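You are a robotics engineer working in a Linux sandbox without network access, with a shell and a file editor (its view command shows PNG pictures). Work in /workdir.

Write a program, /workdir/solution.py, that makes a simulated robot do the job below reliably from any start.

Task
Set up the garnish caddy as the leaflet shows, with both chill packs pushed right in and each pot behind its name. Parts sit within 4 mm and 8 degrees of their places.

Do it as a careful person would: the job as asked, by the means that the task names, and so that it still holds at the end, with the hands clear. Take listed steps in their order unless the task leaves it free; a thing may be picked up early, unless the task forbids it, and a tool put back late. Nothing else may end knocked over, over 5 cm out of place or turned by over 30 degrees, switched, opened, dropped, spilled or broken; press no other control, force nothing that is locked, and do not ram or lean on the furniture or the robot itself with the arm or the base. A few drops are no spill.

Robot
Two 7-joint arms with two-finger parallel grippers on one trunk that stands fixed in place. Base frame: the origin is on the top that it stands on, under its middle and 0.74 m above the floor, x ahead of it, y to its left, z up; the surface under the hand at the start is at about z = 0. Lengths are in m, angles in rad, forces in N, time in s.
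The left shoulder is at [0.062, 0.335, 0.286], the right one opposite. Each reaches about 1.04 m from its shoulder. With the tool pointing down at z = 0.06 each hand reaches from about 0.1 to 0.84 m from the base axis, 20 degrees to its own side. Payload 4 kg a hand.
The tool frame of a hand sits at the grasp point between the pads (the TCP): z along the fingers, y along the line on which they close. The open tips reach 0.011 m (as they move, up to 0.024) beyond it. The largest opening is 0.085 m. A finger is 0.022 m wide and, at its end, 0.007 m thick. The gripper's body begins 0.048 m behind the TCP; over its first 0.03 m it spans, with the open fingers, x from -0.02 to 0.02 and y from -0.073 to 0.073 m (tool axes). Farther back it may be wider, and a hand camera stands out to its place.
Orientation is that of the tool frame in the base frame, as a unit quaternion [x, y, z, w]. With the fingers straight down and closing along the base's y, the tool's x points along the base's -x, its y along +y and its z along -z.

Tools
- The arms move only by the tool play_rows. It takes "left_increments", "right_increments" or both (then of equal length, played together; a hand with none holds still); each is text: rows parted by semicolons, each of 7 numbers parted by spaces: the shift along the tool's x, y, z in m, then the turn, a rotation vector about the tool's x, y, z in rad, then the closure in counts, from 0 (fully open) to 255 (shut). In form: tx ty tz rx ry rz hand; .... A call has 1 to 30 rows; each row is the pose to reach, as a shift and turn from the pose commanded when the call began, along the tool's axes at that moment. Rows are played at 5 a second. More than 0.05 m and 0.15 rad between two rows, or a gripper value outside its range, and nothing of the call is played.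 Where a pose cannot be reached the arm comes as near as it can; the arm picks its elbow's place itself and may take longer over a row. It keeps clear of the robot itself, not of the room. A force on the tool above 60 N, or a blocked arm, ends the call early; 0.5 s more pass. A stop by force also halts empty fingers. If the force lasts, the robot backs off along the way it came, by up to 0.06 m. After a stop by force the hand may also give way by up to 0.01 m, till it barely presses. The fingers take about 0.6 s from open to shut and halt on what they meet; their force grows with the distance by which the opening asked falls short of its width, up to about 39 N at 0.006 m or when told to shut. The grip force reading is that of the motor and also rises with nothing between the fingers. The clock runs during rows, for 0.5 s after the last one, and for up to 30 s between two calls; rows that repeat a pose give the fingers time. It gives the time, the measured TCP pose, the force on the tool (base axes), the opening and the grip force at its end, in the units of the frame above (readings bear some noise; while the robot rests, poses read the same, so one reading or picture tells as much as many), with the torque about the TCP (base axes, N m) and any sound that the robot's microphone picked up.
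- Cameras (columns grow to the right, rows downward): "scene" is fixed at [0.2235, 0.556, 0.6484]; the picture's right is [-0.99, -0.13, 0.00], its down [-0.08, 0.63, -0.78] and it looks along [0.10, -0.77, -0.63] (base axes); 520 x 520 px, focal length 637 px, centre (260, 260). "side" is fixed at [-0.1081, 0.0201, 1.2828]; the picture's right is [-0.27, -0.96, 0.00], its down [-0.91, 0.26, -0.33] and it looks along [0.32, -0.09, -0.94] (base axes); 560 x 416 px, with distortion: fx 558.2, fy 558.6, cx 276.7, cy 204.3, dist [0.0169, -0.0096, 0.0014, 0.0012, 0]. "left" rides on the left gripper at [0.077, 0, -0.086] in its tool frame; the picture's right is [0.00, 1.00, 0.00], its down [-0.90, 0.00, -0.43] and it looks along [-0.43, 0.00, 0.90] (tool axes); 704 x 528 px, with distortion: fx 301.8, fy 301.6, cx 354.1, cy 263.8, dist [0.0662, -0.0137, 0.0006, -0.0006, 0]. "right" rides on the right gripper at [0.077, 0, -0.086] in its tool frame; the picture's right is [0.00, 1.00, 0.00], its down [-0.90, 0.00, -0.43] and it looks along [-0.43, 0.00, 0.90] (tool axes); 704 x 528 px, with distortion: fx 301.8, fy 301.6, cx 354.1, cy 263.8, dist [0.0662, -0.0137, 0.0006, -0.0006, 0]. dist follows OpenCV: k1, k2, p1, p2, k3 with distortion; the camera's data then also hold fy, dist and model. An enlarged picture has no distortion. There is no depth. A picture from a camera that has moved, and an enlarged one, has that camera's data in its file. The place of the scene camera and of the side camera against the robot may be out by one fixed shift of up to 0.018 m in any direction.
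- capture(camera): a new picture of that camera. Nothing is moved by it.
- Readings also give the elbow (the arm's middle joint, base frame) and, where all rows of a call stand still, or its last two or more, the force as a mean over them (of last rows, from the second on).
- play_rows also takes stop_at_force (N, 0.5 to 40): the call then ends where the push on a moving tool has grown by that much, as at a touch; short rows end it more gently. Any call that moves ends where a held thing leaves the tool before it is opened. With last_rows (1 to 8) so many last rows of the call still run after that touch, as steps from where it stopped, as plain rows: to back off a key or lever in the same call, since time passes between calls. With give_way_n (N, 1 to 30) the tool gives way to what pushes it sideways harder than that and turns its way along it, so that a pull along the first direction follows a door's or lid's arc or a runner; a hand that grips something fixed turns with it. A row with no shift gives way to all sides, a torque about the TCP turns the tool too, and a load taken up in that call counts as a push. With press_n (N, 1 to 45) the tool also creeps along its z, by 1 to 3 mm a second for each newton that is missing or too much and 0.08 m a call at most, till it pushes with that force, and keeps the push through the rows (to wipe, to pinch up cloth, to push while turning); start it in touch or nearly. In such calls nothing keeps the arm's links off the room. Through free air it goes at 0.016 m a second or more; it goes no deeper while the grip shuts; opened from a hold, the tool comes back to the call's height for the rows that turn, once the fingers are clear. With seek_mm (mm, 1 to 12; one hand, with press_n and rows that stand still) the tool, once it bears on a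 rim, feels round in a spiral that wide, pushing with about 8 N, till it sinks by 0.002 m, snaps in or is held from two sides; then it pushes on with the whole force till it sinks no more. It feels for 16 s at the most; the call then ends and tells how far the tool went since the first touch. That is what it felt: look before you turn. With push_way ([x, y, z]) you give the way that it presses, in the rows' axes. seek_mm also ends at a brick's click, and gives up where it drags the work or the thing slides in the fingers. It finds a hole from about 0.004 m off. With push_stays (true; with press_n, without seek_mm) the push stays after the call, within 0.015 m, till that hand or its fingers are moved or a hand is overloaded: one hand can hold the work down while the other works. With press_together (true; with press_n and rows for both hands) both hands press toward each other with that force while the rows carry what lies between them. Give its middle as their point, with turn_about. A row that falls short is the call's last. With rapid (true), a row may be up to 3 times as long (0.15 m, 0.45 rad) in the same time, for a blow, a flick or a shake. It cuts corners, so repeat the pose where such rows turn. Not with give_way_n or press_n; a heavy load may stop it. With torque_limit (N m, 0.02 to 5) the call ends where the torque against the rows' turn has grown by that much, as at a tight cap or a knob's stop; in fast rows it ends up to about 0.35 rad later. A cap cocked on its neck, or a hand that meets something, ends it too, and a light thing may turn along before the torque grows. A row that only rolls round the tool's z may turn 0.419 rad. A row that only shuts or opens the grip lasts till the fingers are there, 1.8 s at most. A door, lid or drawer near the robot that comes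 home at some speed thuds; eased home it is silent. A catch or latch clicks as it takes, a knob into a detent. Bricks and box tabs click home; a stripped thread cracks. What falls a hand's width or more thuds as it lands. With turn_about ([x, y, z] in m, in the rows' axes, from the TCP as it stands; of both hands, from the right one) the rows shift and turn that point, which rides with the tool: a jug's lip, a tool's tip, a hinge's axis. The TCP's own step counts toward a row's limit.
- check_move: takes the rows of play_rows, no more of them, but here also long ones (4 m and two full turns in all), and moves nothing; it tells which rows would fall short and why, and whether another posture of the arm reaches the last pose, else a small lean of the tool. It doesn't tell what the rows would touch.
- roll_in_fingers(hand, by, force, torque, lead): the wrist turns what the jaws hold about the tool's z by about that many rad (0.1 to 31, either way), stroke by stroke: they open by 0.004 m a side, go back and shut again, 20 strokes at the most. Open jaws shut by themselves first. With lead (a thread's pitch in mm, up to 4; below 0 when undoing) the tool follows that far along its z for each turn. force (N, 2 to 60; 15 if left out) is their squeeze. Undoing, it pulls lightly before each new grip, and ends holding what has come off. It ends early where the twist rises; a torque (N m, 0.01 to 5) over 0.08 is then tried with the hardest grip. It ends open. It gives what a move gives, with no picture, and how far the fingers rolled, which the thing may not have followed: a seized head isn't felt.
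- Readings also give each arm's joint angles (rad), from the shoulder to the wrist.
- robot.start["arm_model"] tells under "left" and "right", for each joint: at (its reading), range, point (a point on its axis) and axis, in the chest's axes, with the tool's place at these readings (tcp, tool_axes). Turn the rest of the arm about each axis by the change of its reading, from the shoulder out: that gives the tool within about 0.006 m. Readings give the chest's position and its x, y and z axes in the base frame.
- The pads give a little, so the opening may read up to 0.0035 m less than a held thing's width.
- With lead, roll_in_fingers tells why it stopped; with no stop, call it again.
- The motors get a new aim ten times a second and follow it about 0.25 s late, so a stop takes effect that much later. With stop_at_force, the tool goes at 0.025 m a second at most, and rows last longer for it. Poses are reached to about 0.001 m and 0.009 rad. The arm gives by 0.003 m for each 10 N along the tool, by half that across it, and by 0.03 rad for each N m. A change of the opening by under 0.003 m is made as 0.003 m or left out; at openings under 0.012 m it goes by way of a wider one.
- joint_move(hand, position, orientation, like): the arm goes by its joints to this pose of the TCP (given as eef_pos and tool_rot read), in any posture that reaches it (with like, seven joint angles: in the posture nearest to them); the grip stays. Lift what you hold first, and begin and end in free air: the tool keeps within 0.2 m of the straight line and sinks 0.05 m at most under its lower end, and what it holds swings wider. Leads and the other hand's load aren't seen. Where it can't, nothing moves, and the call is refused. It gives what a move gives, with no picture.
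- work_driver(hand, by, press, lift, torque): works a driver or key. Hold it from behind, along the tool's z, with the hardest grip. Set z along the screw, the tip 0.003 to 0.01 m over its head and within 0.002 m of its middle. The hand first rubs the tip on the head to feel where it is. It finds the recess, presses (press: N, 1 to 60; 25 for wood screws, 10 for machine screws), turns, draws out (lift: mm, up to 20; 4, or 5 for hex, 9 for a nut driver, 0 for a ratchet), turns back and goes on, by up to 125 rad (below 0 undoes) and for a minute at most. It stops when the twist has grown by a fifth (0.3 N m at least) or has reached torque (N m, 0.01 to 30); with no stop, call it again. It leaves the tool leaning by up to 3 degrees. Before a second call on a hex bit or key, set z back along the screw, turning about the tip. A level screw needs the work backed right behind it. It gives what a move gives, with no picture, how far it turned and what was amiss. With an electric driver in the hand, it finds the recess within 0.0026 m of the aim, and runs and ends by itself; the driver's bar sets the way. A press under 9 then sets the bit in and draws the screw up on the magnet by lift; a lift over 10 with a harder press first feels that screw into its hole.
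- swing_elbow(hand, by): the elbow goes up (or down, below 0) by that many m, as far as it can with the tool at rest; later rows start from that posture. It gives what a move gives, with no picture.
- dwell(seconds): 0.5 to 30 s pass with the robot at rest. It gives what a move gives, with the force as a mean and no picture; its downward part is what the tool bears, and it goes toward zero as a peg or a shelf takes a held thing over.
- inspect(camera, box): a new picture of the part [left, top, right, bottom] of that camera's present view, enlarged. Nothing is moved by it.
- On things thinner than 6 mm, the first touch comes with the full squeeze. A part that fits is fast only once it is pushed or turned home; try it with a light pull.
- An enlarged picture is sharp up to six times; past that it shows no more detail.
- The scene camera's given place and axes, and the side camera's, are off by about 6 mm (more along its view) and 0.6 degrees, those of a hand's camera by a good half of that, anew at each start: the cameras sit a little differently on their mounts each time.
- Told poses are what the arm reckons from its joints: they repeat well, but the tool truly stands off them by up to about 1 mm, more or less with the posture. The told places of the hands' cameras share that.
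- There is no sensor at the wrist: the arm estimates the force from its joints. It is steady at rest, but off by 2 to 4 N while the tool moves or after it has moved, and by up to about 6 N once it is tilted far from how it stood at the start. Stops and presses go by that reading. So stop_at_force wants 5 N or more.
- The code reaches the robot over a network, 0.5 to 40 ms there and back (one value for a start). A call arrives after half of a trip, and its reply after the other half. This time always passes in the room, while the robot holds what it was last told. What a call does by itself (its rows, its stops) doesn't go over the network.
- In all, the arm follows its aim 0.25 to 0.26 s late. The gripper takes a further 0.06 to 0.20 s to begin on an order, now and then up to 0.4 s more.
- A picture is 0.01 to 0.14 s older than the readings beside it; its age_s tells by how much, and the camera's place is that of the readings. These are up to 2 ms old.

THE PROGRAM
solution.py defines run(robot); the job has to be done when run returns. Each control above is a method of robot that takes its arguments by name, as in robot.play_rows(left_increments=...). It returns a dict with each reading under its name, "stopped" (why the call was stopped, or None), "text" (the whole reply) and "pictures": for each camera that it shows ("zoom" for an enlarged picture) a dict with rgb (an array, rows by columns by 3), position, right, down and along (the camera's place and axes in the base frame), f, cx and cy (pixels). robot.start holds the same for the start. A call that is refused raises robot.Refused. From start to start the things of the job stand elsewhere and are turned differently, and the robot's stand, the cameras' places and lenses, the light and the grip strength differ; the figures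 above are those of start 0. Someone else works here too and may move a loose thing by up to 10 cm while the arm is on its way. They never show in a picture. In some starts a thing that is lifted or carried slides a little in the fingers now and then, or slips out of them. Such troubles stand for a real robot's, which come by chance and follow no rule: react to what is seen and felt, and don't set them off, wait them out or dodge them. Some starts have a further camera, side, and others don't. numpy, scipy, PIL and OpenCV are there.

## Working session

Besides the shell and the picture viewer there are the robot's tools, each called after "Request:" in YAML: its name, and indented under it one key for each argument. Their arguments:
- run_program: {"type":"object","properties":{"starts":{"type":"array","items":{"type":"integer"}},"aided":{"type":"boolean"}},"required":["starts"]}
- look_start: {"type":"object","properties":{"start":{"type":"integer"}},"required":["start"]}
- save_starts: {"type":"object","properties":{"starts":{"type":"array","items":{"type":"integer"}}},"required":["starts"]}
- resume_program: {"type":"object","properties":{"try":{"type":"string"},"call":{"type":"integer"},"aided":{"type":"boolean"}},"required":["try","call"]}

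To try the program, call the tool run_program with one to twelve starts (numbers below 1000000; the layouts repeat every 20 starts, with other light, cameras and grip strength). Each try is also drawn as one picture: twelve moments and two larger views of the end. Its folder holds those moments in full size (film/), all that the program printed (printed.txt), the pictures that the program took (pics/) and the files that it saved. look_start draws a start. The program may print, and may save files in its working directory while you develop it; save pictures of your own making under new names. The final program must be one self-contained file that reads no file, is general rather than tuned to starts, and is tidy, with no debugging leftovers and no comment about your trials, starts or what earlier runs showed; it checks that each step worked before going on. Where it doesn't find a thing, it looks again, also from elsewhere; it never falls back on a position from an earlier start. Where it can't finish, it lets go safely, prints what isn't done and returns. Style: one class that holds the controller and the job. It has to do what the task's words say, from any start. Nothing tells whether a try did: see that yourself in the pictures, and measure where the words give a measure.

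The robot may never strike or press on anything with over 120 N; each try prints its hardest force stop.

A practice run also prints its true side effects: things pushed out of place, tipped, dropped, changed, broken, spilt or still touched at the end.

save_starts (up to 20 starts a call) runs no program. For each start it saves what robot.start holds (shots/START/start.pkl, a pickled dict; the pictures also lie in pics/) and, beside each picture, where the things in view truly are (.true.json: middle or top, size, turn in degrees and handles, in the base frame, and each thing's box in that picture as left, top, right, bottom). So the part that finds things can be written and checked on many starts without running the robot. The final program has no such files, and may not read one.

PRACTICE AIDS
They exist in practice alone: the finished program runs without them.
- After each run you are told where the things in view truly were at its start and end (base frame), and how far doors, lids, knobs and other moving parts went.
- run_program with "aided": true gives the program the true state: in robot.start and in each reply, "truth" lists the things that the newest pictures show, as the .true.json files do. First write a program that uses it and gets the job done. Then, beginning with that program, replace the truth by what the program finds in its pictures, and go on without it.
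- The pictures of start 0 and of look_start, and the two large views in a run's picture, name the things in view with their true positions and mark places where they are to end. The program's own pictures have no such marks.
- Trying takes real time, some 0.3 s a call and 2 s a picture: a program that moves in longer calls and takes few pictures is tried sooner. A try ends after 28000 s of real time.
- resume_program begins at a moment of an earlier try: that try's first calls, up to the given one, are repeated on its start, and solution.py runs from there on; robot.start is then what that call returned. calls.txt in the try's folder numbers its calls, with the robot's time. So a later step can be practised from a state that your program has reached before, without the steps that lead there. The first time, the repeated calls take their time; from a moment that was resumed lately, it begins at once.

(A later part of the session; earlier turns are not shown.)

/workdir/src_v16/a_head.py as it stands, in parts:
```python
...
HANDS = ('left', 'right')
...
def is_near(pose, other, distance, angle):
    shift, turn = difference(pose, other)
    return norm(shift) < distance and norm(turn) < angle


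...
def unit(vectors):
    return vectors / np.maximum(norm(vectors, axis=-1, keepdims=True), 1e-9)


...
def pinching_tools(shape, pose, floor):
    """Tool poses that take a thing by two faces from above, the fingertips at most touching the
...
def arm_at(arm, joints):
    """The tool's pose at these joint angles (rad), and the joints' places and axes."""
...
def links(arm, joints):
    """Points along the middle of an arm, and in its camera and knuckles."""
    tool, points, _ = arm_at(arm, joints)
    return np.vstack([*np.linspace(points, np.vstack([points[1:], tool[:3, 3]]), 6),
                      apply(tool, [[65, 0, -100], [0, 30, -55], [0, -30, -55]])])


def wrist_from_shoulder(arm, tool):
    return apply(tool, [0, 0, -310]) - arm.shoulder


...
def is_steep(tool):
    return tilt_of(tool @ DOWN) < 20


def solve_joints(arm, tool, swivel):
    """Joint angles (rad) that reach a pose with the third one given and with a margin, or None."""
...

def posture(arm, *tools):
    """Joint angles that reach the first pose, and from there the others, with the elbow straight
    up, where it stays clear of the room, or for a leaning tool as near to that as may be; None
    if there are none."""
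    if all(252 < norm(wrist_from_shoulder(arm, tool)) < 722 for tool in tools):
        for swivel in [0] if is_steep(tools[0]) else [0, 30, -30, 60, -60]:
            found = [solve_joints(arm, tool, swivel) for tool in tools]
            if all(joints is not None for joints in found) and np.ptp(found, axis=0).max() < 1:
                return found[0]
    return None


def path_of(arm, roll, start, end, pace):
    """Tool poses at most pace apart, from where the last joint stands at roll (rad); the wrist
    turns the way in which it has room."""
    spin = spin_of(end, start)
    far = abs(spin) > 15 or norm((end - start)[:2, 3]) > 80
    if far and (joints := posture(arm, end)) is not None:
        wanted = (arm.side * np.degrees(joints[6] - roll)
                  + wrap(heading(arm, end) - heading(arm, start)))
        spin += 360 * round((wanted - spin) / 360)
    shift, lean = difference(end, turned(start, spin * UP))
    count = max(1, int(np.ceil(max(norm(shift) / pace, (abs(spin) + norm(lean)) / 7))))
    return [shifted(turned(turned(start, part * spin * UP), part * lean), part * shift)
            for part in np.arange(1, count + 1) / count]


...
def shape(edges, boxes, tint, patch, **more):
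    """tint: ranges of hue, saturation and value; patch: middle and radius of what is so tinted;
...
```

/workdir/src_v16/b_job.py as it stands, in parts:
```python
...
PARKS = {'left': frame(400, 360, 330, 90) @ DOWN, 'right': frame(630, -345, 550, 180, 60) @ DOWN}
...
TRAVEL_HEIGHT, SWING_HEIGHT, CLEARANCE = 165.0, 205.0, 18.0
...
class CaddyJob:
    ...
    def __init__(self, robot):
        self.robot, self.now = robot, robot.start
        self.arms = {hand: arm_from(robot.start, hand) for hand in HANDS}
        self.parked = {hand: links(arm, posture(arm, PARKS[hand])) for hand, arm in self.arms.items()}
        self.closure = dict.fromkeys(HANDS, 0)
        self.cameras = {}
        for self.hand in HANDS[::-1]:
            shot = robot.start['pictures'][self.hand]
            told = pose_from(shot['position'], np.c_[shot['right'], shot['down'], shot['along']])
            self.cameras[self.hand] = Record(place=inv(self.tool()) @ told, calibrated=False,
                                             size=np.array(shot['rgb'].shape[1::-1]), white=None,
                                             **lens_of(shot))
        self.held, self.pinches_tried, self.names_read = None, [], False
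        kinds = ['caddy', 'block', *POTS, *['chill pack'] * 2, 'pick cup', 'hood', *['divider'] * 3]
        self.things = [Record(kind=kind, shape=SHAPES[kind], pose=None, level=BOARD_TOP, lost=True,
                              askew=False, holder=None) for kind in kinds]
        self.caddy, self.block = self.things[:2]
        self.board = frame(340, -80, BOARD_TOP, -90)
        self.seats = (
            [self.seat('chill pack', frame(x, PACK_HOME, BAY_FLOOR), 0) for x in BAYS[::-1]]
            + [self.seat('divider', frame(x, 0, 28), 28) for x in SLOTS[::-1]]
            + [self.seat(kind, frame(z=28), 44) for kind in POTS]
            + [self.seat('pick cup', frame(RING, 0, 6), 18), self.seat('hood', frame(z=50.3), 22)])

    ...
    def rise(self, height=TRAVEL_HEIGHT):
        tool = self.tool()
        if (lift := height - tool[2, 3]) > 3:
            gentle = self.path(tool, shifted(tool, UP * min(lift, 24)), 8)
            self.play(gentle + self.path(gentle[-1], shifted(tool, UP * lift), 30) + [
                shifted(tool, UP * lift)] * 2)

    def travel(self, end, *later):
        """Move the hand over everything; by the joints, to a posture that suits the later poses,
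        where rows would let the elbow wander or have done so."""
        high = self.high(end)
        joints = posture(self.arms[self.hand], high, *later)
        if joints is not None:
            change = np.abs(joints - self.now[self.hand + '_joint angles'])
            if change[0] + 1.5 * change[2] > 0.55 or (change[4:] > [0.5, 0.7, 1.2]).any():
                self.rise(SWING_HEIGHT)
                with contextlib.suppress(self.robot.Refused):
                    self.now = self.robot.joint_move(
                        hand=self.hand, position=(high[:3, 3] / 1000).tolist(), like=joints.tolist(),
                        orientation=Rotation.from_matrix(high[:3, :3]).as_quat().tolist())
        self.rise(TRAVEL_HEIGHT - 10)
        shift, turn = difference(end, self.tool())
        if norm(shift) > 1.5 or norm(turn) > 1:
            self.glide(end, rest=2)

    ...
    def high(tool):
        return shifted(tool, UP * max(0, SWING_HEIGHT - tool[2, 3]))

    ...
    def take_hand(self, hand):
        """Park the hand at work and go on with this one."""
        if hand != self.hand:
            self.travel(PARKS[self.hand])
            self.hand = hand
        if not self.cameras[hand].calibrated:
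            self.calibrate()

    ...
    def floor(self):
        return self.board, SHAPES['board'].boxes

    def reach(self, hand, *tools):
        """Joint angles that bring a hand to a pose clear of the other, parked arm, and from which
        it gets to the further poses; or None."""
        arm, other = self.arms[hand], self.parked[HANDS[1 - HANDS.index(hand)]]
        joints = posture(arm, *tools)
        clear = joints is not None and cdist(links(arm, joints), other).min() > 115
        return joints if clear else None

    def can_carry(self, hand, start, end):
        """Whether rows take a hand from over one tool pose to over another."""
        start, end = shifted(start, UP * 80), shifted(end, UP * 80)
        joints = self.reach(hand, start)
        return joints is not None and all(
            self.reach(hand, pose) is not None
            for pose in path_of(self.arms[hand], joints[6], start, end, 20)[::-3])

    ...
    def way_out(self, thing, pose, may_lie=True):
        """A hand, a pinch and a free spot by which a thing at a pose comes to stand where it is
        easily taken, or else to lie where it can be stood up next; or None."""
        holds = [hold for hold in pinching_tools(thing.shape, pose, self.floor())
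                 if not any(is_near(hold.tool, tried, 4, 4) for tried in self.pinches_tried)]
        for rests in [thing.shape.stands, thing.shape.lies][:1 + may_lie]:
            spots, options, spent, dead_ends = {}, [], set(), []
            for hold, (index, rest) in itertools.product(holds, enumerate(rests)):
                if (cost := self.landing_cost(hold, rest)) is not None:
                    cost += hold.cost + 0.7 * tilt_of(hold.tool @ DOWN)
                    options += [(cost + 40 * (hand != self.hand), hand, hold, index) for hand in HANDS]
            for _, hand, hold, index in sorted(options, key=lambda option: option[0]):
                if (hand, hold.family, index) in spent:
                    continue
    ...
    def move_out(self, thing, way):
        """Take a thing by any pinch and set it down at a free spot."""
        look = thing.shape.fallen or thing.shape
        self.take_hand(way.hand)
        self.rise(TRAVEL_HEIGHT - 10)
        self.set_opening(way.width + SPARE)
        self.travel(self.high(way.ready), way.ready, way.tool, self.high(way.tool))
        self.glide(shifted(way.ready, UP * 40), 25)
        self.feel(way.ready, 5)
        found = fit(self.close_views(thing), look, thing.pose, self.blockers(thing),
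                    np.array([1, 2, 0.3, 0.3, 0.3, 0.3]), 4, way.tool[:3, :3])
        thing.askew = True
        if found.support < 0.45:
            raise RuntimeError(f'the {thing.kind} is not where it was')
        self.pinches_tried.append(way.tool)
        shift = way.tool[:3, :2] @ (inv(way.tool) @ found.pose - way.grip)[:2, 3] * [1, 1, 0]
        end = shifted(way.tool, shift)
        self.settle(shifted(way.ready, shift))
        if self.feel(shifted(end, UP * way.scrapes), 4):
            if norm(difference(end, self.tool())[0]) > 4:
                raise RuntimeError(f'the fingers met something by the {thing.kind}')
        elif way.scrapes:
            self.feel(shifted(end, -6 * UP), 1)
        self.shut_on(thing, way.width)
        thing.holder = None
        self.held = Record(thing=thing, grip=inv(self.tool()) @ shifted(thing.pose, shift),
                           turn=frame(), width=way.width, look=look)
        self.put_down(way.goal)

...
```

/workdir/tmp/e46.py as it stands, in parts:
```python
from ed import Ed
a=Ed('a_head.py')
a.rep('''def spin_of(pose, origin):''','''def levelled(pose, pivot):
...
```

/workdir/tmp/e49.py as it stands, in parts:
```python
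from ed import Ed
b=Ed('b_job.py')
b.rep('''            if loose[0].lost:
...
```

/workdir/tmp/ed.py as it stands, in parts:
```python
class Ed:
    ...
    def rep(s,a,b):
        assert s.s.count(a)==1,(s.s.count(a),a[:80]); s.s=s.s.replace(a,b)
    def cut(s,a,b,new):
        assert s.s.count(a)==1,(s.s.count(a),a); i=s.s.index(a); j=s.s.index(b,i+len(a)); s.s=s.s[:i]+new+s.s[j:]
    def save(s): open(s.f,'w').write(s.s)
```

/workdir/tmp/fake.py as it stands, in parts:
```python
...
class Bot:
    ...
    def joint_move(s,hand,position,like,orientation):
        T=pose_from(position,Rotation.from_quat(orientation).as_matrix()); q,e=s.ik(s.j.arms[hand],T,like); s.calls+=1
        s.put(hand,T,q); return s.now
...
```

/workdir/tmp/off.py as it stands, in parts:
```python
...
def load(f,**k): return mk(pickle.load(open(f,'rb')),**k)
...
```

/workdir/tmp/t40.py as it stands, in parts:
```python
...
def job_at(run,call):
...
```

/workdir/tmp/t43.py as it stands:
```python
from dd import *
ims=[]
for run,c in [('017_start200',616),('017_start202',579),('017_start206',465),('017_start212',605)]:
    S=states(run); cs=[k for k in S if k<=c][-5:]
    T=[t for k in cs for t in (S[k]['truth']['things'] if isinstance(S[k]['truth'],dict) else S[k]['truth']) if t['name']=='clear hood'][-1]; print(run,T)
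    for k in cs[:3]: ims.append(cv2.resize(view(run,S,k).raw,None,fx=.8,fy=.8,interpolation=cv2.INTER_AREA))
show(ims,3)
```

```bash
cd /workdir && grep -n -E 'way_out|REFUSED|!!|CALL|ELBOW' runs/017_start204/log.txt | cut -c1-330 | head -40; echo; grep -n -B6 -A12 'REFUSED' runs/017_start201/log.txt | cut -c1-260 | head -60
```

```text
7:[23 61s]   way_out pick cup cpu 3.7 ('left', 'w', 29.3, 'lean 0', 'tool', array([ 178.68, -101.38,   39.82,  -75.  ,    0.  ,  180.  ]), 'grip', array([  0.  ,   0.  ,  27.81, -75.  ,   0.  , 180.  ]), 'goal', array([ 395.88, -250.91,   12.  ,   -0.26,    0.  ,    0.  ]), 'room 34.3', '')
15:[49 119s]   !!  pick RuntimeError('the fingers met something over the chill pack')
22:[54 134s]    way_out chill pack cpu 2.0 ('left', 'w', 62, 'lean 0', 'tool', array([ 216.89, -227.23,   34.13,  -93.16,    0.  , -180.  ]), 'grip', array([ 37.  ,  12.  ,  22.14,   0.  ,   0.  , 180.  ]), 'goal', array([ 215.61, -310.09,   12.  ,  -90.26,    0.  ,    0.  ]), 'room 6.5', '')
52:[203 380s]  !!  fill RuntimeError('the divider slipped out of the fingers')
67:[240 484s]  way_out divider cpu 2.7 ('right', 'w', 58, 'lean 30', 'tool', array([419.32,  70.63,  34.02, -87.75, -30.  , 180.  ]), 'grip', array([ 26.48,   0.  ,  39.22,   0.  ,  60.  , 180.  ]), 'goal', array([ 196.43, -130.  ,   12.  ,  179.74,    0.  ,    0.  ]), 'room 2.1', 'scr')
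69:[241 490s]   REFUSED joint_move it found no way there; nothing moved
70:[243 495s]     CALL  ['right hand out of reach, approached as far as the arm can: row 17 (row 17: the arm would meet the other arm; short by 0.001 m and 0.052 rad)'] F [-0.5, -1.2, 2.1] at [0.4135, 0.0925, 0.2046]
71:[244 502s]     CALL  ['right hand out of reach, approached as far as the arm can: row 1 (row 1: the arm would meet the other arm; short by 0.018 m and 0.07 rad)'] F [-0.4, -1.3, 2.1] at [0.4138, 0.0924, 0.2048]
72:[244 503s]   !!  move_out RuntimeError('the arm fell short')
82:[262 552s]  way_out divider cpu 2.4 ('right', 'w', 58, 'lean 30', 'tool', array([419.46,  70.61,  34.02, -87.63, -30.  , 180.  ]), 'grip', array([ 26.48,   0.  ,  39.22,   0.  ,  60.  , 180.  ]), 'goal', array([ 196.43, -130.  ,   12.  ,  179.74,    0.  ,    0.  ]), 'room 2.1', 'scr')
84:[263 560s]   REFUSED joint_move it found no way there; nothing moved
85:[265 565s]     CALL  ['right hand out of reach, approached as far as the arm can: row 17 (row 17: the arm would meet the other arm; short by 0.001 m and 0.052 rad)'] F [-0.2, -1.3, 1.0] at [0.4147, 0.092, 0.2049]
86:[266 572s]     CALL  ['right hand out of reach, approached as far as the arm can: row 1 (row 1: the arm would meet the other arm; short by 0.018 m and 0.07 rad)'] F [-0.2, -1.2, 1.0] at [0.4149, 0.0918, 0.2047]
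87:[266 573s]   !!  move_out RuntimeError('the arm fell short')
97:[284 618s]  way_out divider cpu 3.6 ('right', 'w', 58, 'lean 30', 'tool', array([419.46,  70.71,  34.02, -87.52, -30.  , 180.  ]), 'grip', array([-11.63,   0.  ,  17.22,  -0.  ,  60.  ,  -0.  ]), 'goal', array([ 196.43, -130.  ,   56.  ,  179.74,    0.  ,  180.  ]), 'room 1.6', 'scr')
99:[285 624s]   REFUSED joint_move it found no way there; nothing moved
100:[287 629s]     CALL  ['right hand out of reach, approached as far as the arm can: row 18 (row 18: the arm would meet the other arm; short by 0.002 m and 0.105 rad)'] F [-0.9, -0.2, 2.3] at [0.4145, 0.0929, 0.2053]
101:[288 637s]     CALL  ['right hand out of reach, approached as far as the arm can: row 1 (row 1: the arm would meet the other arm; short by 0.022 m and 0.087 rad)'] F [-1.0, -0.3, 2.3] at [0.4145, 0.0929, 0.2056]
102:[288 638s]   !!  move_out RuntimeError('the arm fell short')
112:[306 684s]  way_out divider cpu 3.1 ('right', 'w', 58, 'lean 30', 'tool', array([419.43,  70.42,  34.02, -87.55, -30.  , 180.  ]), 'grip', array([-11.63,   0.  ,  17.22,  -0.  ,  60.  ,  -0.  ]), 'goal', array([ 196.43, -130.  ,   56.  ,  179.74,    0.  ,  180.  ]), 'room 1.5', 'scr')
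114:[307 690s]   REFUSED joint_move it found no way there; nothing moved
115:[309 696s]     CALL  ['right hand out of reach, approached as far as the arm can: row 17 (row 17: the arm would meet the other arm; short by 0.001 m and 0.052 rad)'] F [-0.6, -0.4, 2.6] at [0.4143, 0.0913, 0.2049]
116:[310 703s]     CALL  ['right hand out of reach, approached as far as the arm can: row 1 (row 1: the arm would meet the other arm; short by 0.018 m and 0.07 rad)'] F [-0.6, -0.3, 2.6] at [0.4144, 0.0913, 0.2053]
117:[310 704s]   !!  move_out RuntimeError('the arm fell short')
127:[328 748s]  way_out divider cpu 2.7 ('right', 'w', 58, 'lean 30', 'tool', array([419.54,  70.65,  34.02, -87.93, -30.  , 180.  ]), 'grip', array([-11.63,   0.  ,  17.22,   0.  ,  60.  ,   0.  ]), 'goal', array([ 196.43, -130.  ,   56.  ,  179.74,    0.  ,  180.  ]), 'room 1.9', 'scr')
129:[329 755s]   REFUSED joint_move it found no way there; nothing moved
130:[331 760s]     CALL  ['right hand out of reach, approached as far as the arm can: row 17 (row 17: the arm would meet the other arm; short by 0.002 m and 0.105 rad)'] F [-0.3, -0.7, 1.9] at [0.414, 0.0917, 0.2046]
131:[332 768s]     CALL  ['right hand out of reach, approached as far as the arm can: row 1 (row 1: the arm would meet the other arm; short by 0.018 m and 0.087 rad)'] F [-0.3, -0.8, 2.0] at [0.4139, 0.0918, 0.2046]
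132:[332 769s]   !!  move_out RuntimeError('the arm fell short')
142:[350 812s]  way_out divider cpu 2.1 ('right', 'w', 58, 'lean 30', 'tool', array([419.15,  70.51,  34.02, -87.49, -30.  , 180.  ]), 'grip', array([-11.63,  -0.  ,  17.22,  -0.  ,  60.  ,  -0.  ]), 'goal', array([ 196.43, -130.  ,   56.  ,  179.74,    0.  ,  180.  ]), 'room 1.5', 'scr')
144:[351 817s]   REFUSED joint_move it found no way there; nothing moved
145:[353 823s]     CALL  ['right hand out of reach, approached as far as the arm can: row 17 (row 17: the arm would meet the other arm; short by 0.001 m and 0.052 rad)'] F [-0.7, -1.3, 1.4] at [0.4141, 0.0919, 0.2049]
146:[354 830s]     CALL  ['right hand out of reach, approached as far as the arm can: row 1 (row 1: the arm would meet the other arm; short by 0.018 m and 0.07 rad)'] F [-0.8, -1.2, 1.4] at [0.4141, 0.0919, 0.2053]
147:[354 831s]   !!  move_out RuntimeError('the arm fell short')
157:[372 874s]  way_out divider cpu 2.1 ('right', 'w', 58, 'lean 30', 'tool', array([419.5 ,  70.57,  34.02, -87.67, -30.  , 180.  ]), 'grip', array([-11.63,   0.  ,  17.22,   0.  ,  60.  ,   0.  ]), 'goal', array([ 196.43, -130.  ,   56.  ,  179.74,    0.  ,  180.  ]), 'room 2.1', 'scr')
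159:[373 879s]   REFUSED joint_move it found no way there; nothing moved
160:[375 884s]     CALL  ['right hand out of reach, approached as far as the arm can: row 17 (row 17: the arm would meet the other arm; short by 0.001 m and 0.052 rad)'] F [0.3, -1.8, 2.1] at [0.4135, 0.0924, 0.2047]
161:[376 892s]     CALL  ['right hand out of reach, approached as far as the arm can: row 1 (row 1: the arm would meet the other arm; short by 0.018 m and 0.07 rad)'] F [0.3, -1.9, 2.0] at [0.4135, 0.0924, 0.2049]
162:[376 892s]   !!  move_out RuntimeError('the arm fell short')

52-[209 422s] > make_room right divider
53-[209 422s]  way_out divider cpu 1.2 ('left', 'w', 58, 'lean 30', 'tool', array([465.66, 101.86,  34.02,  89.45,  30.  , 180.  ]), 'grip', array([ -8.29,  -0.  ,  28.72, 180.  ,  60.  , 180.  ]), 'goal', array([ 245.83,  -19.36,   12.  , -150.12,    0.  ,   
54-[209 422s]  > move_out right divider
55-[221 455s]   feel touch, short [-0.7, -0.4, -4.6]
56-[222 456s]   shut_on divider w 57.7
57-[222 456s]   > put_down left
58:[223 459s]    REFUSED joint_move it found no way there; nothing moved
59-[227 466s]    check_grip divider SLID [-0.2  0.9 -1.9 -0.2 -0.4 -0. ] [0.67, 0.98, 0.99, 0.99, 0.98, 0.99, 0.98] true-est [ 1.   0.3 -1.5] tilt 0
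60-[233 474s]  > hunt left divider
61-[233 474s]   > views_round left
62-[251 530s]   sits_in divider False [-2.34 -1.15 -0.76  0.56 -0.45  0.09] sup 0.05/1.00
63-[251 530s]   sits_in divider False [ 0.81 -0.94  0.06 -0.07  0.14  0.23] sup 0.06/1.00
64-[251 530s]   sits_in divider False [-0.64 -1.18 -0.04 -0.12 -0.12  0.23] sup 0.05/1.00
65-[251 530s]   fallen_pose 5 views [ 245.64  -19.54   11.49 -150.44   -0.23    0.42] cpu 11.1
66-[251 530s]   note_rest divider [ 245.64  -19.35   12.   -150.44    0.      0.  ] tilt 0 upright None true-est [-0.6  0.4  0. ] tilt 0
67-[251 530s] > survey left
68-[253 547s] > fill left divider
69-[253 547s]  > pick left divider
70-[265 570s]  < pick left grip [  -0.68   -0.19   47.58   90.01   -0.31 -179.92] sup 1.00/1.00 true-est [-0.4 -0.1 -0.1] tilt 0 w 2.9
--
119-[451 934s]  note_rest lemon pot [279.1  107.37  36.    -4.7  -90.     0.  ] tilt 90 askew None true-est [-0.2  0.6 -0. ] tilt 90
120-[451 934s] > make_room left lemon pot
121-[451 934s]  way_out lemon pot cpu 3.6 ('right', 'w', 48, 'lean 30', 'tool', array([255.17, 109.34,  37.24, 175.3 ,  30.  , 180.  ]), 'grip', array([ -20.17,    0.  ,   13.08, -180.  ,   60.  , -180.  ]), 'goal', array([ 245.36, -239.36,   12.  ,  -30.12,  
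122-[451 934s]  > move_out left lemon pot
123-[463 960s]   shut_on lemon pot w 49.6
124-[463 960s]   > put_down right
125:[464 962s]    REFUSED joint_move it found no way there; nothing moved
126-[467 973s]      ELBOW right [0.602, 0.941, 1.168, 1.963, -0.545, 1.95, -2.641] [0.348, -0.143, 0.5289]
127-[468 978s]      CALL stopped in row 8 (right hand): the held thing left the tool; the commanded pose is now the [] F [-1.8, -0.3, 1.1] at [0.2467, -0.2397, 0.0776]
128-[468 980s]    !!  put_down RuntimeError('the lemon pot slipped out of the fingers')
129-[468 980s] > free_hand right
130-[470 982s]    ELBOW right [0.572, 1.026, 1.108, 1.977, -0.611, 1.885, -2.611] [0.37, -0.1412, 0.4989]
131-[470 984s] > hunt right lemon pot
132-[470 984s]  > views_round right
133-[471 984s]     ELBOW right [0.599, 0.941, 1.157, 1.96, -0.548, 1.948, -2.648] [0.349, -0.144, 0.5291]
134-[490 1048s]  sits_in lemon pot False [-0.1  -1.16  0.14  0.18  0.04  0.17] sup 0.05/0.60
135-[490 1048s]  fallen_pose 5 views [ 268.83 -254.18   35.71   59.94   -0.41   89.81] cpu 4.6
136-[490 1048s]  note_rest lemon pot [ 268.83 -254.18   36.     59.94    0.     90.  ] tilt 90 askew None true-est [-0.5 -0.3  0. ] tilt 90
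137-[490 1048s] > make_room right lemon pot
--
139-[490 1048s]  > move_out right lemon pot
140-[501 1078s]   shut_on lemon pot w 49.9
141-[501 1078s]   > put_down right
142-[506 1092s]    check_grip lemon pot SLID [ 0.5 -0.1 -0.6  0.1  0.1  0.1] [0.76, 0.88, 0.88, 0.88, 0.88, 0.88, 0.89] true-est [-0.2 -0.2 -0.3] tilt 0
143-[512 1101s]  > hunt right lemon pot
144-[512 1101s]   > views_round right
145:[513 1103s]    REFUSED joint_move it found no way there; nothing moved
146-[530 1151s]   sits_in lemon pot False [ 0.01  0.73 -0.16 -0.15 -0.03 -0.08] sup 0.03/0.34
147-[530 1151s]   fallen_pose 5 views [ 284.66 -259.57   12.47   29.85    0.44    0.83] cpu 0.2
148-[530 1151s]   note_rest lemon pot [ 285.   -259.79   12.     29.85    0.      0.  ] tilt 0 upright None true-est [-0.  -0.2  0. ] tilt 0
149-[530 1151s] > survey right
150-[533 1168s] > fill right lemon pot
151-[533 1168s]  > pick right lemon pot
152-[546 1193s]  < pick left grip [   0.01   -0.22   54.22 -179.99    0.22  179.94] sup 0.78/1.00 true-est [ 0.6  1.1 -0.3] tilt 0 w 48.1
153-[547 1193s]    CALL stopped in row 9 (left hand): the held thing left the tool; the commanded pose is now the  [] F [-0.1, -0.4, 0.5] at [0.2859, -0.2602, 0.1624]
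154-[547 1195s]  !!  fill RuntimeError('the lemon pot slipped out of the fingers')
155-[547 1195s] > free_hand left
156-[548 1197s] > hunt left lemon pot
157-[548 1197s]  > views_round left
```

```bash
cd /workdir && for d in runs/016* runs/017*; do echo "$d refused $(grep -c REFUSED $d/log.txt) jm $(grep -c joint_move $d/calls.txt) elbow $(grep -c ELBOW $d/log.txt) short $(grep -c 'out of reach' $d/log.txt)"; done; grep -h REFUSED runs/01[67]*/log.txt | sed 's/.*REFUSED//' | sort | uniq -c; grep joint_move runs/017_start201/calls.txt | sed -n 1,3p | cut -c1-300; sed -n 220,228p runs/017_start201/calls.txt | cut -c1-250
```

```text
runs/016_start100 refused 0 jm 35 elbow 0 short 0
runs/016_start101 refused 0 jm 27 elbow 0 short 0
runs/016_start102 refused 0 jm 36 elbow 2 short 0
runs/016_start103 refused 0 jm 41 elbow 0 short 0
runs/016_start104 refused 0 jm 28 elbow 0 short 0
runs/016_start105 refused 0 jm 37 elbow 0 short 0
runs/016_start106 refused 0 jm 25 elbow 0 short 0
runs/016_start107 refused 0 jm 25 elbow 0 short 0
runs/016_start108 refused 0 jm 28 elbow 0 short 0
runs/016_start109 refused 0 jm 145 elbow 0 short 0
runs/016_start110 refused 0 jm 27 elbow 0 short 0
runs/016_start111 refused 0 jm 30 elbow 0 short 0
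runs/017_start200 refused 0 jm 170 elbow 0 short 0
runs/017_start201 refused 3 jm 88 elbow 3 short 0
runs/017_start202 refused 1 jm 150 elbow 0 short 0
runs/017_start203 refused 1 jm 74 elbow 0 short 0
runs/017_start204 refused 7 jm 59 elbow 0 short 14
runs/017_start205 refused 0 jm 68 elbow 0 short 0
runs/017_start206 refused 0 jm 178 elbow 0 short 0
runs/017_start207 refused 0 jm 57 elbow 0 short 0
runs/017_start212 refused 1 jm 170 elbow 0 short 0
runs/017_start213 refused 0 jm 63 elbow 0 short 0
runs/017_start214 refused 0 jm 58 elbow 0 short 0
runs/017_start215 refused 0 jm 81 elbow 0 short 0
     13  joint_move it found no way there; nothing moved
1 7.5 s joint_move
2 11.6 s joint_move
3 15.1 s joint_move
220 452.5 s play_rows
221 454.8 s play_rows
222 456.3 s play_rows
223 458.8 s play_rows
224 464.2 s play_rows
225 466.5 s play_rows
226 466.5 s capture
227 466.6 s inspect
228 467.7 s play_rows
```

```bash
cd /workdir/tmp && cat > t50.py <<'E'
from t40 import *
import re
for run in ['017_start201','017_start202','017_start203','017_start204','017_start212']:
    Q=pickle.load(open(f'/workdir/runs/{run}/q.pkl','rb'))
    L=open(f'/workdir/runs/{run}/log.txt').read().split('\n')
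    for l in [l for l in L if 'REFUSED' in l][:3]:
        c=int(l[1:].split()[0]); j=job_at(run,c)
        before=[q for q in Q if q[0]<=c][-1]; after=[q for q in Q if q[0]>c][:3]
        h=before[1]; arm=j.arms[h]; q0=np.array(before[2])
        # end of rows following
        last=[a for a in after if a[4][2]>.15] or after
        T0=arm_at(arm,q0)[0]
        for a in after: print('    after',a[0],np.array(a[2]),pp(arm_at(arm,np.array(a[2]))[0]))
        T1=j.high(arm_at(arm,np.array(last[-1][2]))[0]); q1=posture(arm,T1)
        print(run,c,h,'q0',q0,pp(T0),'q1',q1,pp(T1))
        if q1 is None: continue
        P=np.array([arm_at(arm,q0+(q1-q0)*u)[0][:3,3] for u in np.linspace(0,1,21)])
        d=unit(P[-1]-P[0]); off=norm((P-P[0])-((P-P[0])@d)[:,None]*d,axis=1)
        oth=j.parked[HANDS[1-HANDS.index(h)]]
        print('   off',off.max().round(),'sink',(min(P[0,2],P[-1,2])-P[:,2].min()).round(),'arm gap',np.array([cdist(links(arm,q0+(q1-q0)*u),oth).min() for u in np.linspace(0,1,9)]).round())
E
python3 t50.py 2>&1 | cut -c1-230
```

```text
    after 224 [ 1.76  0.75  0.1   1.66  0.72  1.51 -2.54] [227. -32. 205.  30. -60. 179.]
    after 225 [ 1.77  1.05  0.11  1.66  0.72  1.27 -2.73] [228. -31.  53.  30. -60. 179.]
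    after 228 [ 1.77  1.05  0.11  1.66  0.72  1.27 -2.73] [228. -30.  53.  31. -60. 179.]
017_start201 223 left q0 [ 0.18  0.42  0.01  1.84 -0.68  0.91 -1.3 ] [ 467.  102.  203.   90.   30. -180.] q1 [ 1.7   0.75  0.    1.65  0.76  1.55 -2.58] [227. -32. 205.  30. -60. 179.]
   off 97.0 sink 65.0 arm gap [559. 520. 459. 417. 402. 319. 237. 182. 185.]
    after 465 [ 0.81  0.78  0.23  1.42 -0.5   1.78  0.36] [ 251.  -14.  204.   60.   36. -143.]
    after 466 [ 0.21  0.88  0.5   2.16 -0.88  1.78 -0.79] [ 249. -132.  205. -138.   37.  104.]
    after 467 [ 0.6   0.94  1.17  1.96 -0.55  1.95 -2.64] [ 246. -241.  206.  149.  -60. -180.]
017_start201 464 right q0 [ 1.45  0.49 -0.04  1.71  0.64  1.04  1.21] [254. 109. 205. 175.  30. 180.] q1 [ 0.55  0.87  1.05  1.96 -0.54  1.89 -2.74] [ 246. -241.  206.  149.  -60. -180.]
   off 88.0 sink 40.0 arm gap [224. 265. 256. 284. 351. 419. 459. 470. 483.]
    after 514 [ 1.35  0.09  0.89  2.16 -0.08  0.92 -1.73] [ 305. -185.  205.  -75.   -0. -180.]
    after 516 [ 0.12  0.06  0.14  2.17 -0.01  0.92 -2.24] [ 335. -330.  205. -130.    0. -180.]
    after 517 [ 0.12  0.13  0.14  2.24 -0.02  0.78 -2.24] [ 334. -331.  170. -130.   -0. -180.]
017_start201 513 right q0 [ 1.84  0.61  0.78  2.29  0.52  1.07 -2.5 ] [ 284. -258.  206.  -61.  -60. -180.] q1 [-0.    0.06  0.    2.16  0.01  0.92 -2.27] [ 334. -331.  205. -130.   -0. -180.]
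   off 59.0 sink 50.0 arm gap [374. 397. 400. 420. 453. 495. 542. 589. 629.]
    after 486 [ 0.68  1.28 -0.77  0.62 -0.28  1.66  1.83] [ 256. -266.  204. -165.  -60. -179.]
    after 487 [ 0.68  1.45 -0.73  0.63 -0.23  1.56  1.96] [ 255. -267.   86. -165.  -60.  180.]
    after 490 [ 0.68  1.45 -0.73  0.64 -0.24  1.55  1.96] [ 256. -267.   86. -164.  -60.  180.]
017_start202 485 left q0 [ 1.42  0.67 -0.07  1.41  0.73  0.92  1.13] [ 274. -263.  204. -168.   29. -163.] q1 [ 0.86  1.19  0.    0.64 -0.93  1.81  2.04] [ 256. -266.  205. -165.  -60. -179.]
   off 103.0 sink 87.0 arm gap [134. 154. 167. 172. 176. 183. 198. 195. 206.]
    after 305 [ 1.59  0.55 -0.67  2.46  1.    1.45  0.  ] [ 204. -115.  205.  179.   60.  179.]
    after 306 [ 1.59  1.15 -0.69  2.46  1.26  1.54 -0.56] [ 204. -115.   74.  179.   61.  179.]
    after 307 [ 1.59  1.15 -0.69  2.46  1.26  1.54 -0.56] [ 203. -115.   74.  179.   61.  179.]
017_start203 304 right q0 [ 0.13  0.47 -0.59  1.86 -0.08  1.28  2.45] [ 250. -117.  203.  179.  -30. -180.] q1 [2.09 0.44 0.   2.48 0.96 1.17 0.2 ] [ 204. -115.  205.  179.   60.  179.]
   off 91.0 sink 45.0 arm gap [413. 364. 344. 358. 350. 354. 382. 423. 429.]
    after 242 [ 1.25  0.8   0.6   1.12 -0.21  1.52 -0.09] [394.  74. 205.  36.   9. 167.]
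    after 243 [ 0.79  1.12 -0.93  0.68  0.96  2.03 -2.43] [414.  93. 205. -63. -26. 169.]
    after 244 [ 0.79  1.12 -0.93  0.68  0.96  2.03 -2.43] [414.  93. 205. -63. -26. 169.]
017_start204 241 right q0 [ 0.85  0.52 -0.06  1.51  0.03  1.12  2.23] [ 366.   50.  206. -180.   -0. -180.] q1 [ 1.02  0.99  0.    0.7   0.28  1.85 -2.15] [414.  93. 205. -63. -26. 169.]
   off 4.0 sink 1.0 arm gap [247. 225. 203. 181. 159. 138. 117.  97.  77.]
    after 264 [ 1.25  0.81  0.62  1.11 -0.23  1.52 -0.07] [394.  74. 205.  36.   9. 167.]
    after 265 [ 0.83  1.07 -0.69  0.68  0.77  1.96 -2.37] [415.  92. 205. -64. -25. 169.]
    after 266 [ 0.83  1.07 -0.69  0.69  0.77  1.96 -2.36] [415.  91. 205. -64. -25. 169.]
017_start204 263 right q0 [ 0.85  0.52 -0.06  1.5   0.04  1.13  2.22] [ 368.   50.  205. -180.   -0. -180.] q1 [ 1.01  0.99  0.    0.7   0.27  1.85 -2.14] [415.  91. 205. -64. -25. 169.]
   off 4.0 sink 1.0 arm gap [246. 223. 202. 181. 159. 139. 118.  99.  80.]
    after 286 [ 1.25  0.8   0.61  1.11 -0.23  1.52 -0.08] [394.  75. 205.  36.   9. 167.]
    after 287 [ 0.78  1.13 -0.96  0.68  0.98  2.04 -2.48] [414.  93. 205. -67. -26. 171.]
    after 288 [ 0.78  1.13 -0.96  0.68  0.98  2.04 -2.48] [415.  93. 205. -67. -26. 171.]
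017_start204 285 right q0 [ 0.85  0.52 -0.06  1.5   0.04  1.13  2.22] [ 367.   50.  205. -180.    0. -180.] q1 [ 1.02  0.99  0.    0.7   0.28  1.85 -2.19] [415.  93. 205. -67. -26. 171.]
   off 4.0 sink 1.0 arm gap [246. 223. 202. 180. 158. 137. 117.  97.  78.]
    after 264 [ 1.07  0.5  -0.19  2.31  0.81  1.34 -2.95] [ 300. -278.  205.  -60.  -60. -179.]
    after 265 [ 1.39  0.9   0.24  2.34  0.82  0.85 -3.06] [ 299. -279.   81.  -60.  -60.  180.]
    after 268 [ 1.42  0.91  0.27  2.34  0.8   0.83 -3.04] [ 300. -279.   81.  -60.  -60.  180.]
017_start212 263 right q0 [ 0.1   0.25  0.01  2.1  -0.32  1.24 -0.45] [ 252. -219.  203.  -30.   30. -180.] q1 [ 1.61  0.52  0.52  2.33  0.68  1.1  -2.67] [ 300. -278.  205.  -60.  -60. -179.]
   off 89.0 sink 39.0 arm gap [544. 548. 507. 469. 439. 417. 407. 409. 398.]
```

```bash
cd /workdir/tmp && cat > e50.py <<'E'
from ed import Ed
a=Ed('a_head.py')
a.cut('def posture(arm, *tools):','def path_of','''def postures(arm, *tools):
    """Like joint angles for each of the poses, with the elbow straight up, where it stays clear of
    the room, or for a leaning tool as near to that as may be; empty if there are none."""
    if all(252 < norm(wrist_from_shoulder(arm, tool)) < 722 for tool in tools):
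        for swivel in [0] if is_steep(tools[0]) else [0, 30, -30, 60, -60]:
            found = [solve_joints(arm, tool, swivel) for tool in tools]
            if all(joints is not None for joints in found) and np.ptp(found, axis=0).max() < 1:
                return found
    return []


''')
a.rep('''    if far and (joints := posture(arm, end)) is not None:
        wanted = (arm.side * np.degrees(joints[6] - roll)''','''    for joints in postures(arm, end) if far else []:
        wanted = (arm.side * np.degrees(joints[6] - roll)''')
a.save()
b=Ed('b_job.py')
b.rep('''        self.parked = {hand: links(arm, posture(arm, PARKS[hand])) for hand, arm in self.arms.items()}
''','''        self.parked = {hand: links(arm, *postures(arm, PARKS[hand]))
                       for hand, arm in self.arms.items()}
''')
b.cut('''    def travel(self, end, *later):''','''        self.rise(TRAVEL_HEIGHT - 10)
        shift''','''    def swing(self, end, joints):
        """Go to a pose by the joints; in two legs where the tool would dip on the way."""
        half_way = (joints + self.now[self.hand + '_joint angles']) / 2
        middle = arm_at(self.arms[self.hand], half_way)[0]
        dips = middle[2, 3] < SWING_HEIGHT - 25
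        for tool, like in [(self.high(middle), half_way)] * int(dips) + [(end, joints)]:
            self.now = self.robot.joint_move(
                hand=self.hand, position=(tool[:3, 3] / 1000).tolist(), like=like.tolist(),
                orientation=Rotation.from_matrix(tool[:3, :3]).as_quat().tolist())

    def travel(self, end, *later):
        """Move the hand over everything; by the joints, to a posture that suits the later poses,
        where rows would let the elbow wander or have done so."""
        for joints in postures(self.arms[self.hand], self.high(end), *later)[:1]:
            change = np.abs(joints - self.now[self.hand + '_joint angles'])
            if change[0] + 1.5 * change[2] > 0.55 or (change[4:] > [0.5, 0.7, 1.2]).any():
                self.rise(SWING_HEIGHT)
                with contextlib.suppress(self.robot.Refused):
                    self.swing(self.high(end), joints)
''')
b.cut('''    def reach(self, hand, *tools):''','''    def can_carry''','''    def reach(self, hand, *tools):
        """Joint angles that bring a hand to a pose, and from which it gets to the further poses,
        all clear of the other, parked arm; or None."""
        arm, other = self.arms[hand], self.parked[HANDS[1 - HANDS.index(hand)]]
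        found = postures(arm, *tools)
        clear = found and all(cdist(links(arm, joints), other).min() > 115 for joints in found)
        return found[0] if clear else None

''')
b.rep('''        holds = [hold for hold in pinching_tools(thing.shape, pose, self.floor())
                 if not any(is_near(hold.tool, tried, 4, 4) for tried in self.pinches_tried)]
''','''        holds = list(pinching_tools(thing.shape, pose, self.floor()))
        for hold, tried in itertools.product(holds, self.pinches_tried):
            hold.cost += 60 * is_near(hold.tool, tried, 40, 10)
''')
b.rep('''        self.pinches_tried.append(way.tool)
''','')
b.rep('''        look = thing.shape.fallen or thing.shape
        self.take_hand(way.hand)
''','''        look = thing.shape.fallen or thing.shape
        self.pinches_tried.append(way.tool)
        self.take_hand(way.hand)
''')
b.save()
E
python3 e50.py && grep -n "posture(" ../src/*.py *.py | grep -v "^e[0-9]" | head; cat dd.py | head -30; python3 t43.py
```

```text
p1.py:128:        if abs(joints[2]) > 0.4 and posture(self.arms[self.hand], self.high(end)) is not None:
p1.py:142:            like=posture(self.arms[self.hand], tool).tolist())
p1.py:212:e.rep("""            if posture(self.arms[self.hand], tool) is not None:
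p1.py:213:                self.travel(tool)""","""            joints = posture(self.arms[self.hand], tool)
p5.py:17:        joints = posture(self.arms[self.hand], self.high(end))
t25.py:7:    q=posture(A[h],PARKS[h]); print(h,q, arm_at(A[h],q)[1].round().tolist())
t25.py:16:                T=frame(*P,way,tilt)@frame(yaw=flip)@DOWN; q=posture(A[h],T); n+=1
t34.py:24:            q=posture(j.arms[h],tool); d.append(None if q is None else round(cdist(links(j.arms[h],q),j.parked[HANDS[1-HANDS.index(h)]]).min()))
t34.py:27:  print(posture(j.arms['right'],PARKS['right']),arm_at(j.arms['right'],posture(j.arms['right'],PARKS['right']))[1])
t35.py:6:        q=posture(j.arms['left'],T); L=links(j.arms['left'],q); D=cdist(L,j.parked['right']); a,b=np.unravel_index(D.argmin(),D.shape)
from st import *
def drops(kind=None):
    out=[]
    for r in sorted(glob.glob('/workdir/runs/014_start*')+glob.glob('/workdir/runs/01[5-9]_start*')+glob.glob('/workdir/runs/02*_start*')):
        run=r.split('/')[-1]
        try: S=states(run)
        except Exception: continue
        for c,s in S.items():
            if 'drop' in s and (kind is None or kind in s['drop']['kind']):
                d=s['drop']; nm={'hood':'clear hood'}.get(d['kind'],d['kind'])
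                T=[t for c2 in d['calls'] for t in (S[c2]['truth']['things'] if isinstance(S[c2]['truth'],dict) else S[c2]['truth']) if t['name']==nm]
                known=[apply(p,SHAPES[k].middle) for i,(k,p,l,_,_) in enumerate(s['things']) if k==d['kind'] and not l and i!=d['index']]
                T=[t for t in T if all(norm(np.array(t['centre'])*1000-k)>8 for k in known)]
                T=sorted(T,key=lambda t:norm(np.array(t['centre'][:2])*1000-d['P'][:2]))
                out.append(Record(run=run,S=S,s=s,name=run.split('start')[1]+':'+str(d['calls'][-1]),centre=np.array(T[0]['centre'])*1000 if T else None,tilt=T[0]['tilt'] if T else None,yaw=T[0]['yaw'] if T else None,**d))
    return out
def crop(v,P,r=60,size=200,im=None):
    q=project(v,P[None])[0]; h=r*v.focus[0]/max(apply(inv(v.camera),P)[2],20)
    M=np.array([[size/2/h,0,size/2-q[0]*size/2/h],[0,size/2/h,size/2-q[1]*size/2/h]]); return cv2.warpAffine(v.raw if im is None else im,M,(size,size),flags=cv2.INTER_CUBIC)
017_start200 {'name': 'clear hood', 'centre': [0.517, -0.086, 0.045], 'size': [0.227, 0.066, 0.059], 'yaw': -89.0, 'tilt': 91, 'foot_top_z': [0.012, 0.079]}
017_start202 {'name': 'clear hood', 'centre': [0.453, -0.034, 0.04], 'size': [0.227, 0.066, 0.059], 'yaw': -90.0, 'tilt': 136, 'foot_top_z': [-0.005, 0.085]}
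017_start206 {'name': 'clear hood', 'centre': [0.501, -0.052, 0.04], 'size': [0.227, 0.066, 0.059], 'yaw': -91.0, 'tilt': 138, 'foot_top_z': [-0.006, 0.086]}
017_start212 {'name': 'clear hood', 'centre': [0.513, -0.038, 0.038], 'size': [0.227, 0.066, 0.059], 'yaw': -89.0, 'tilt': 152, 'foot_top_z': [-0.004, 0.08]}
```

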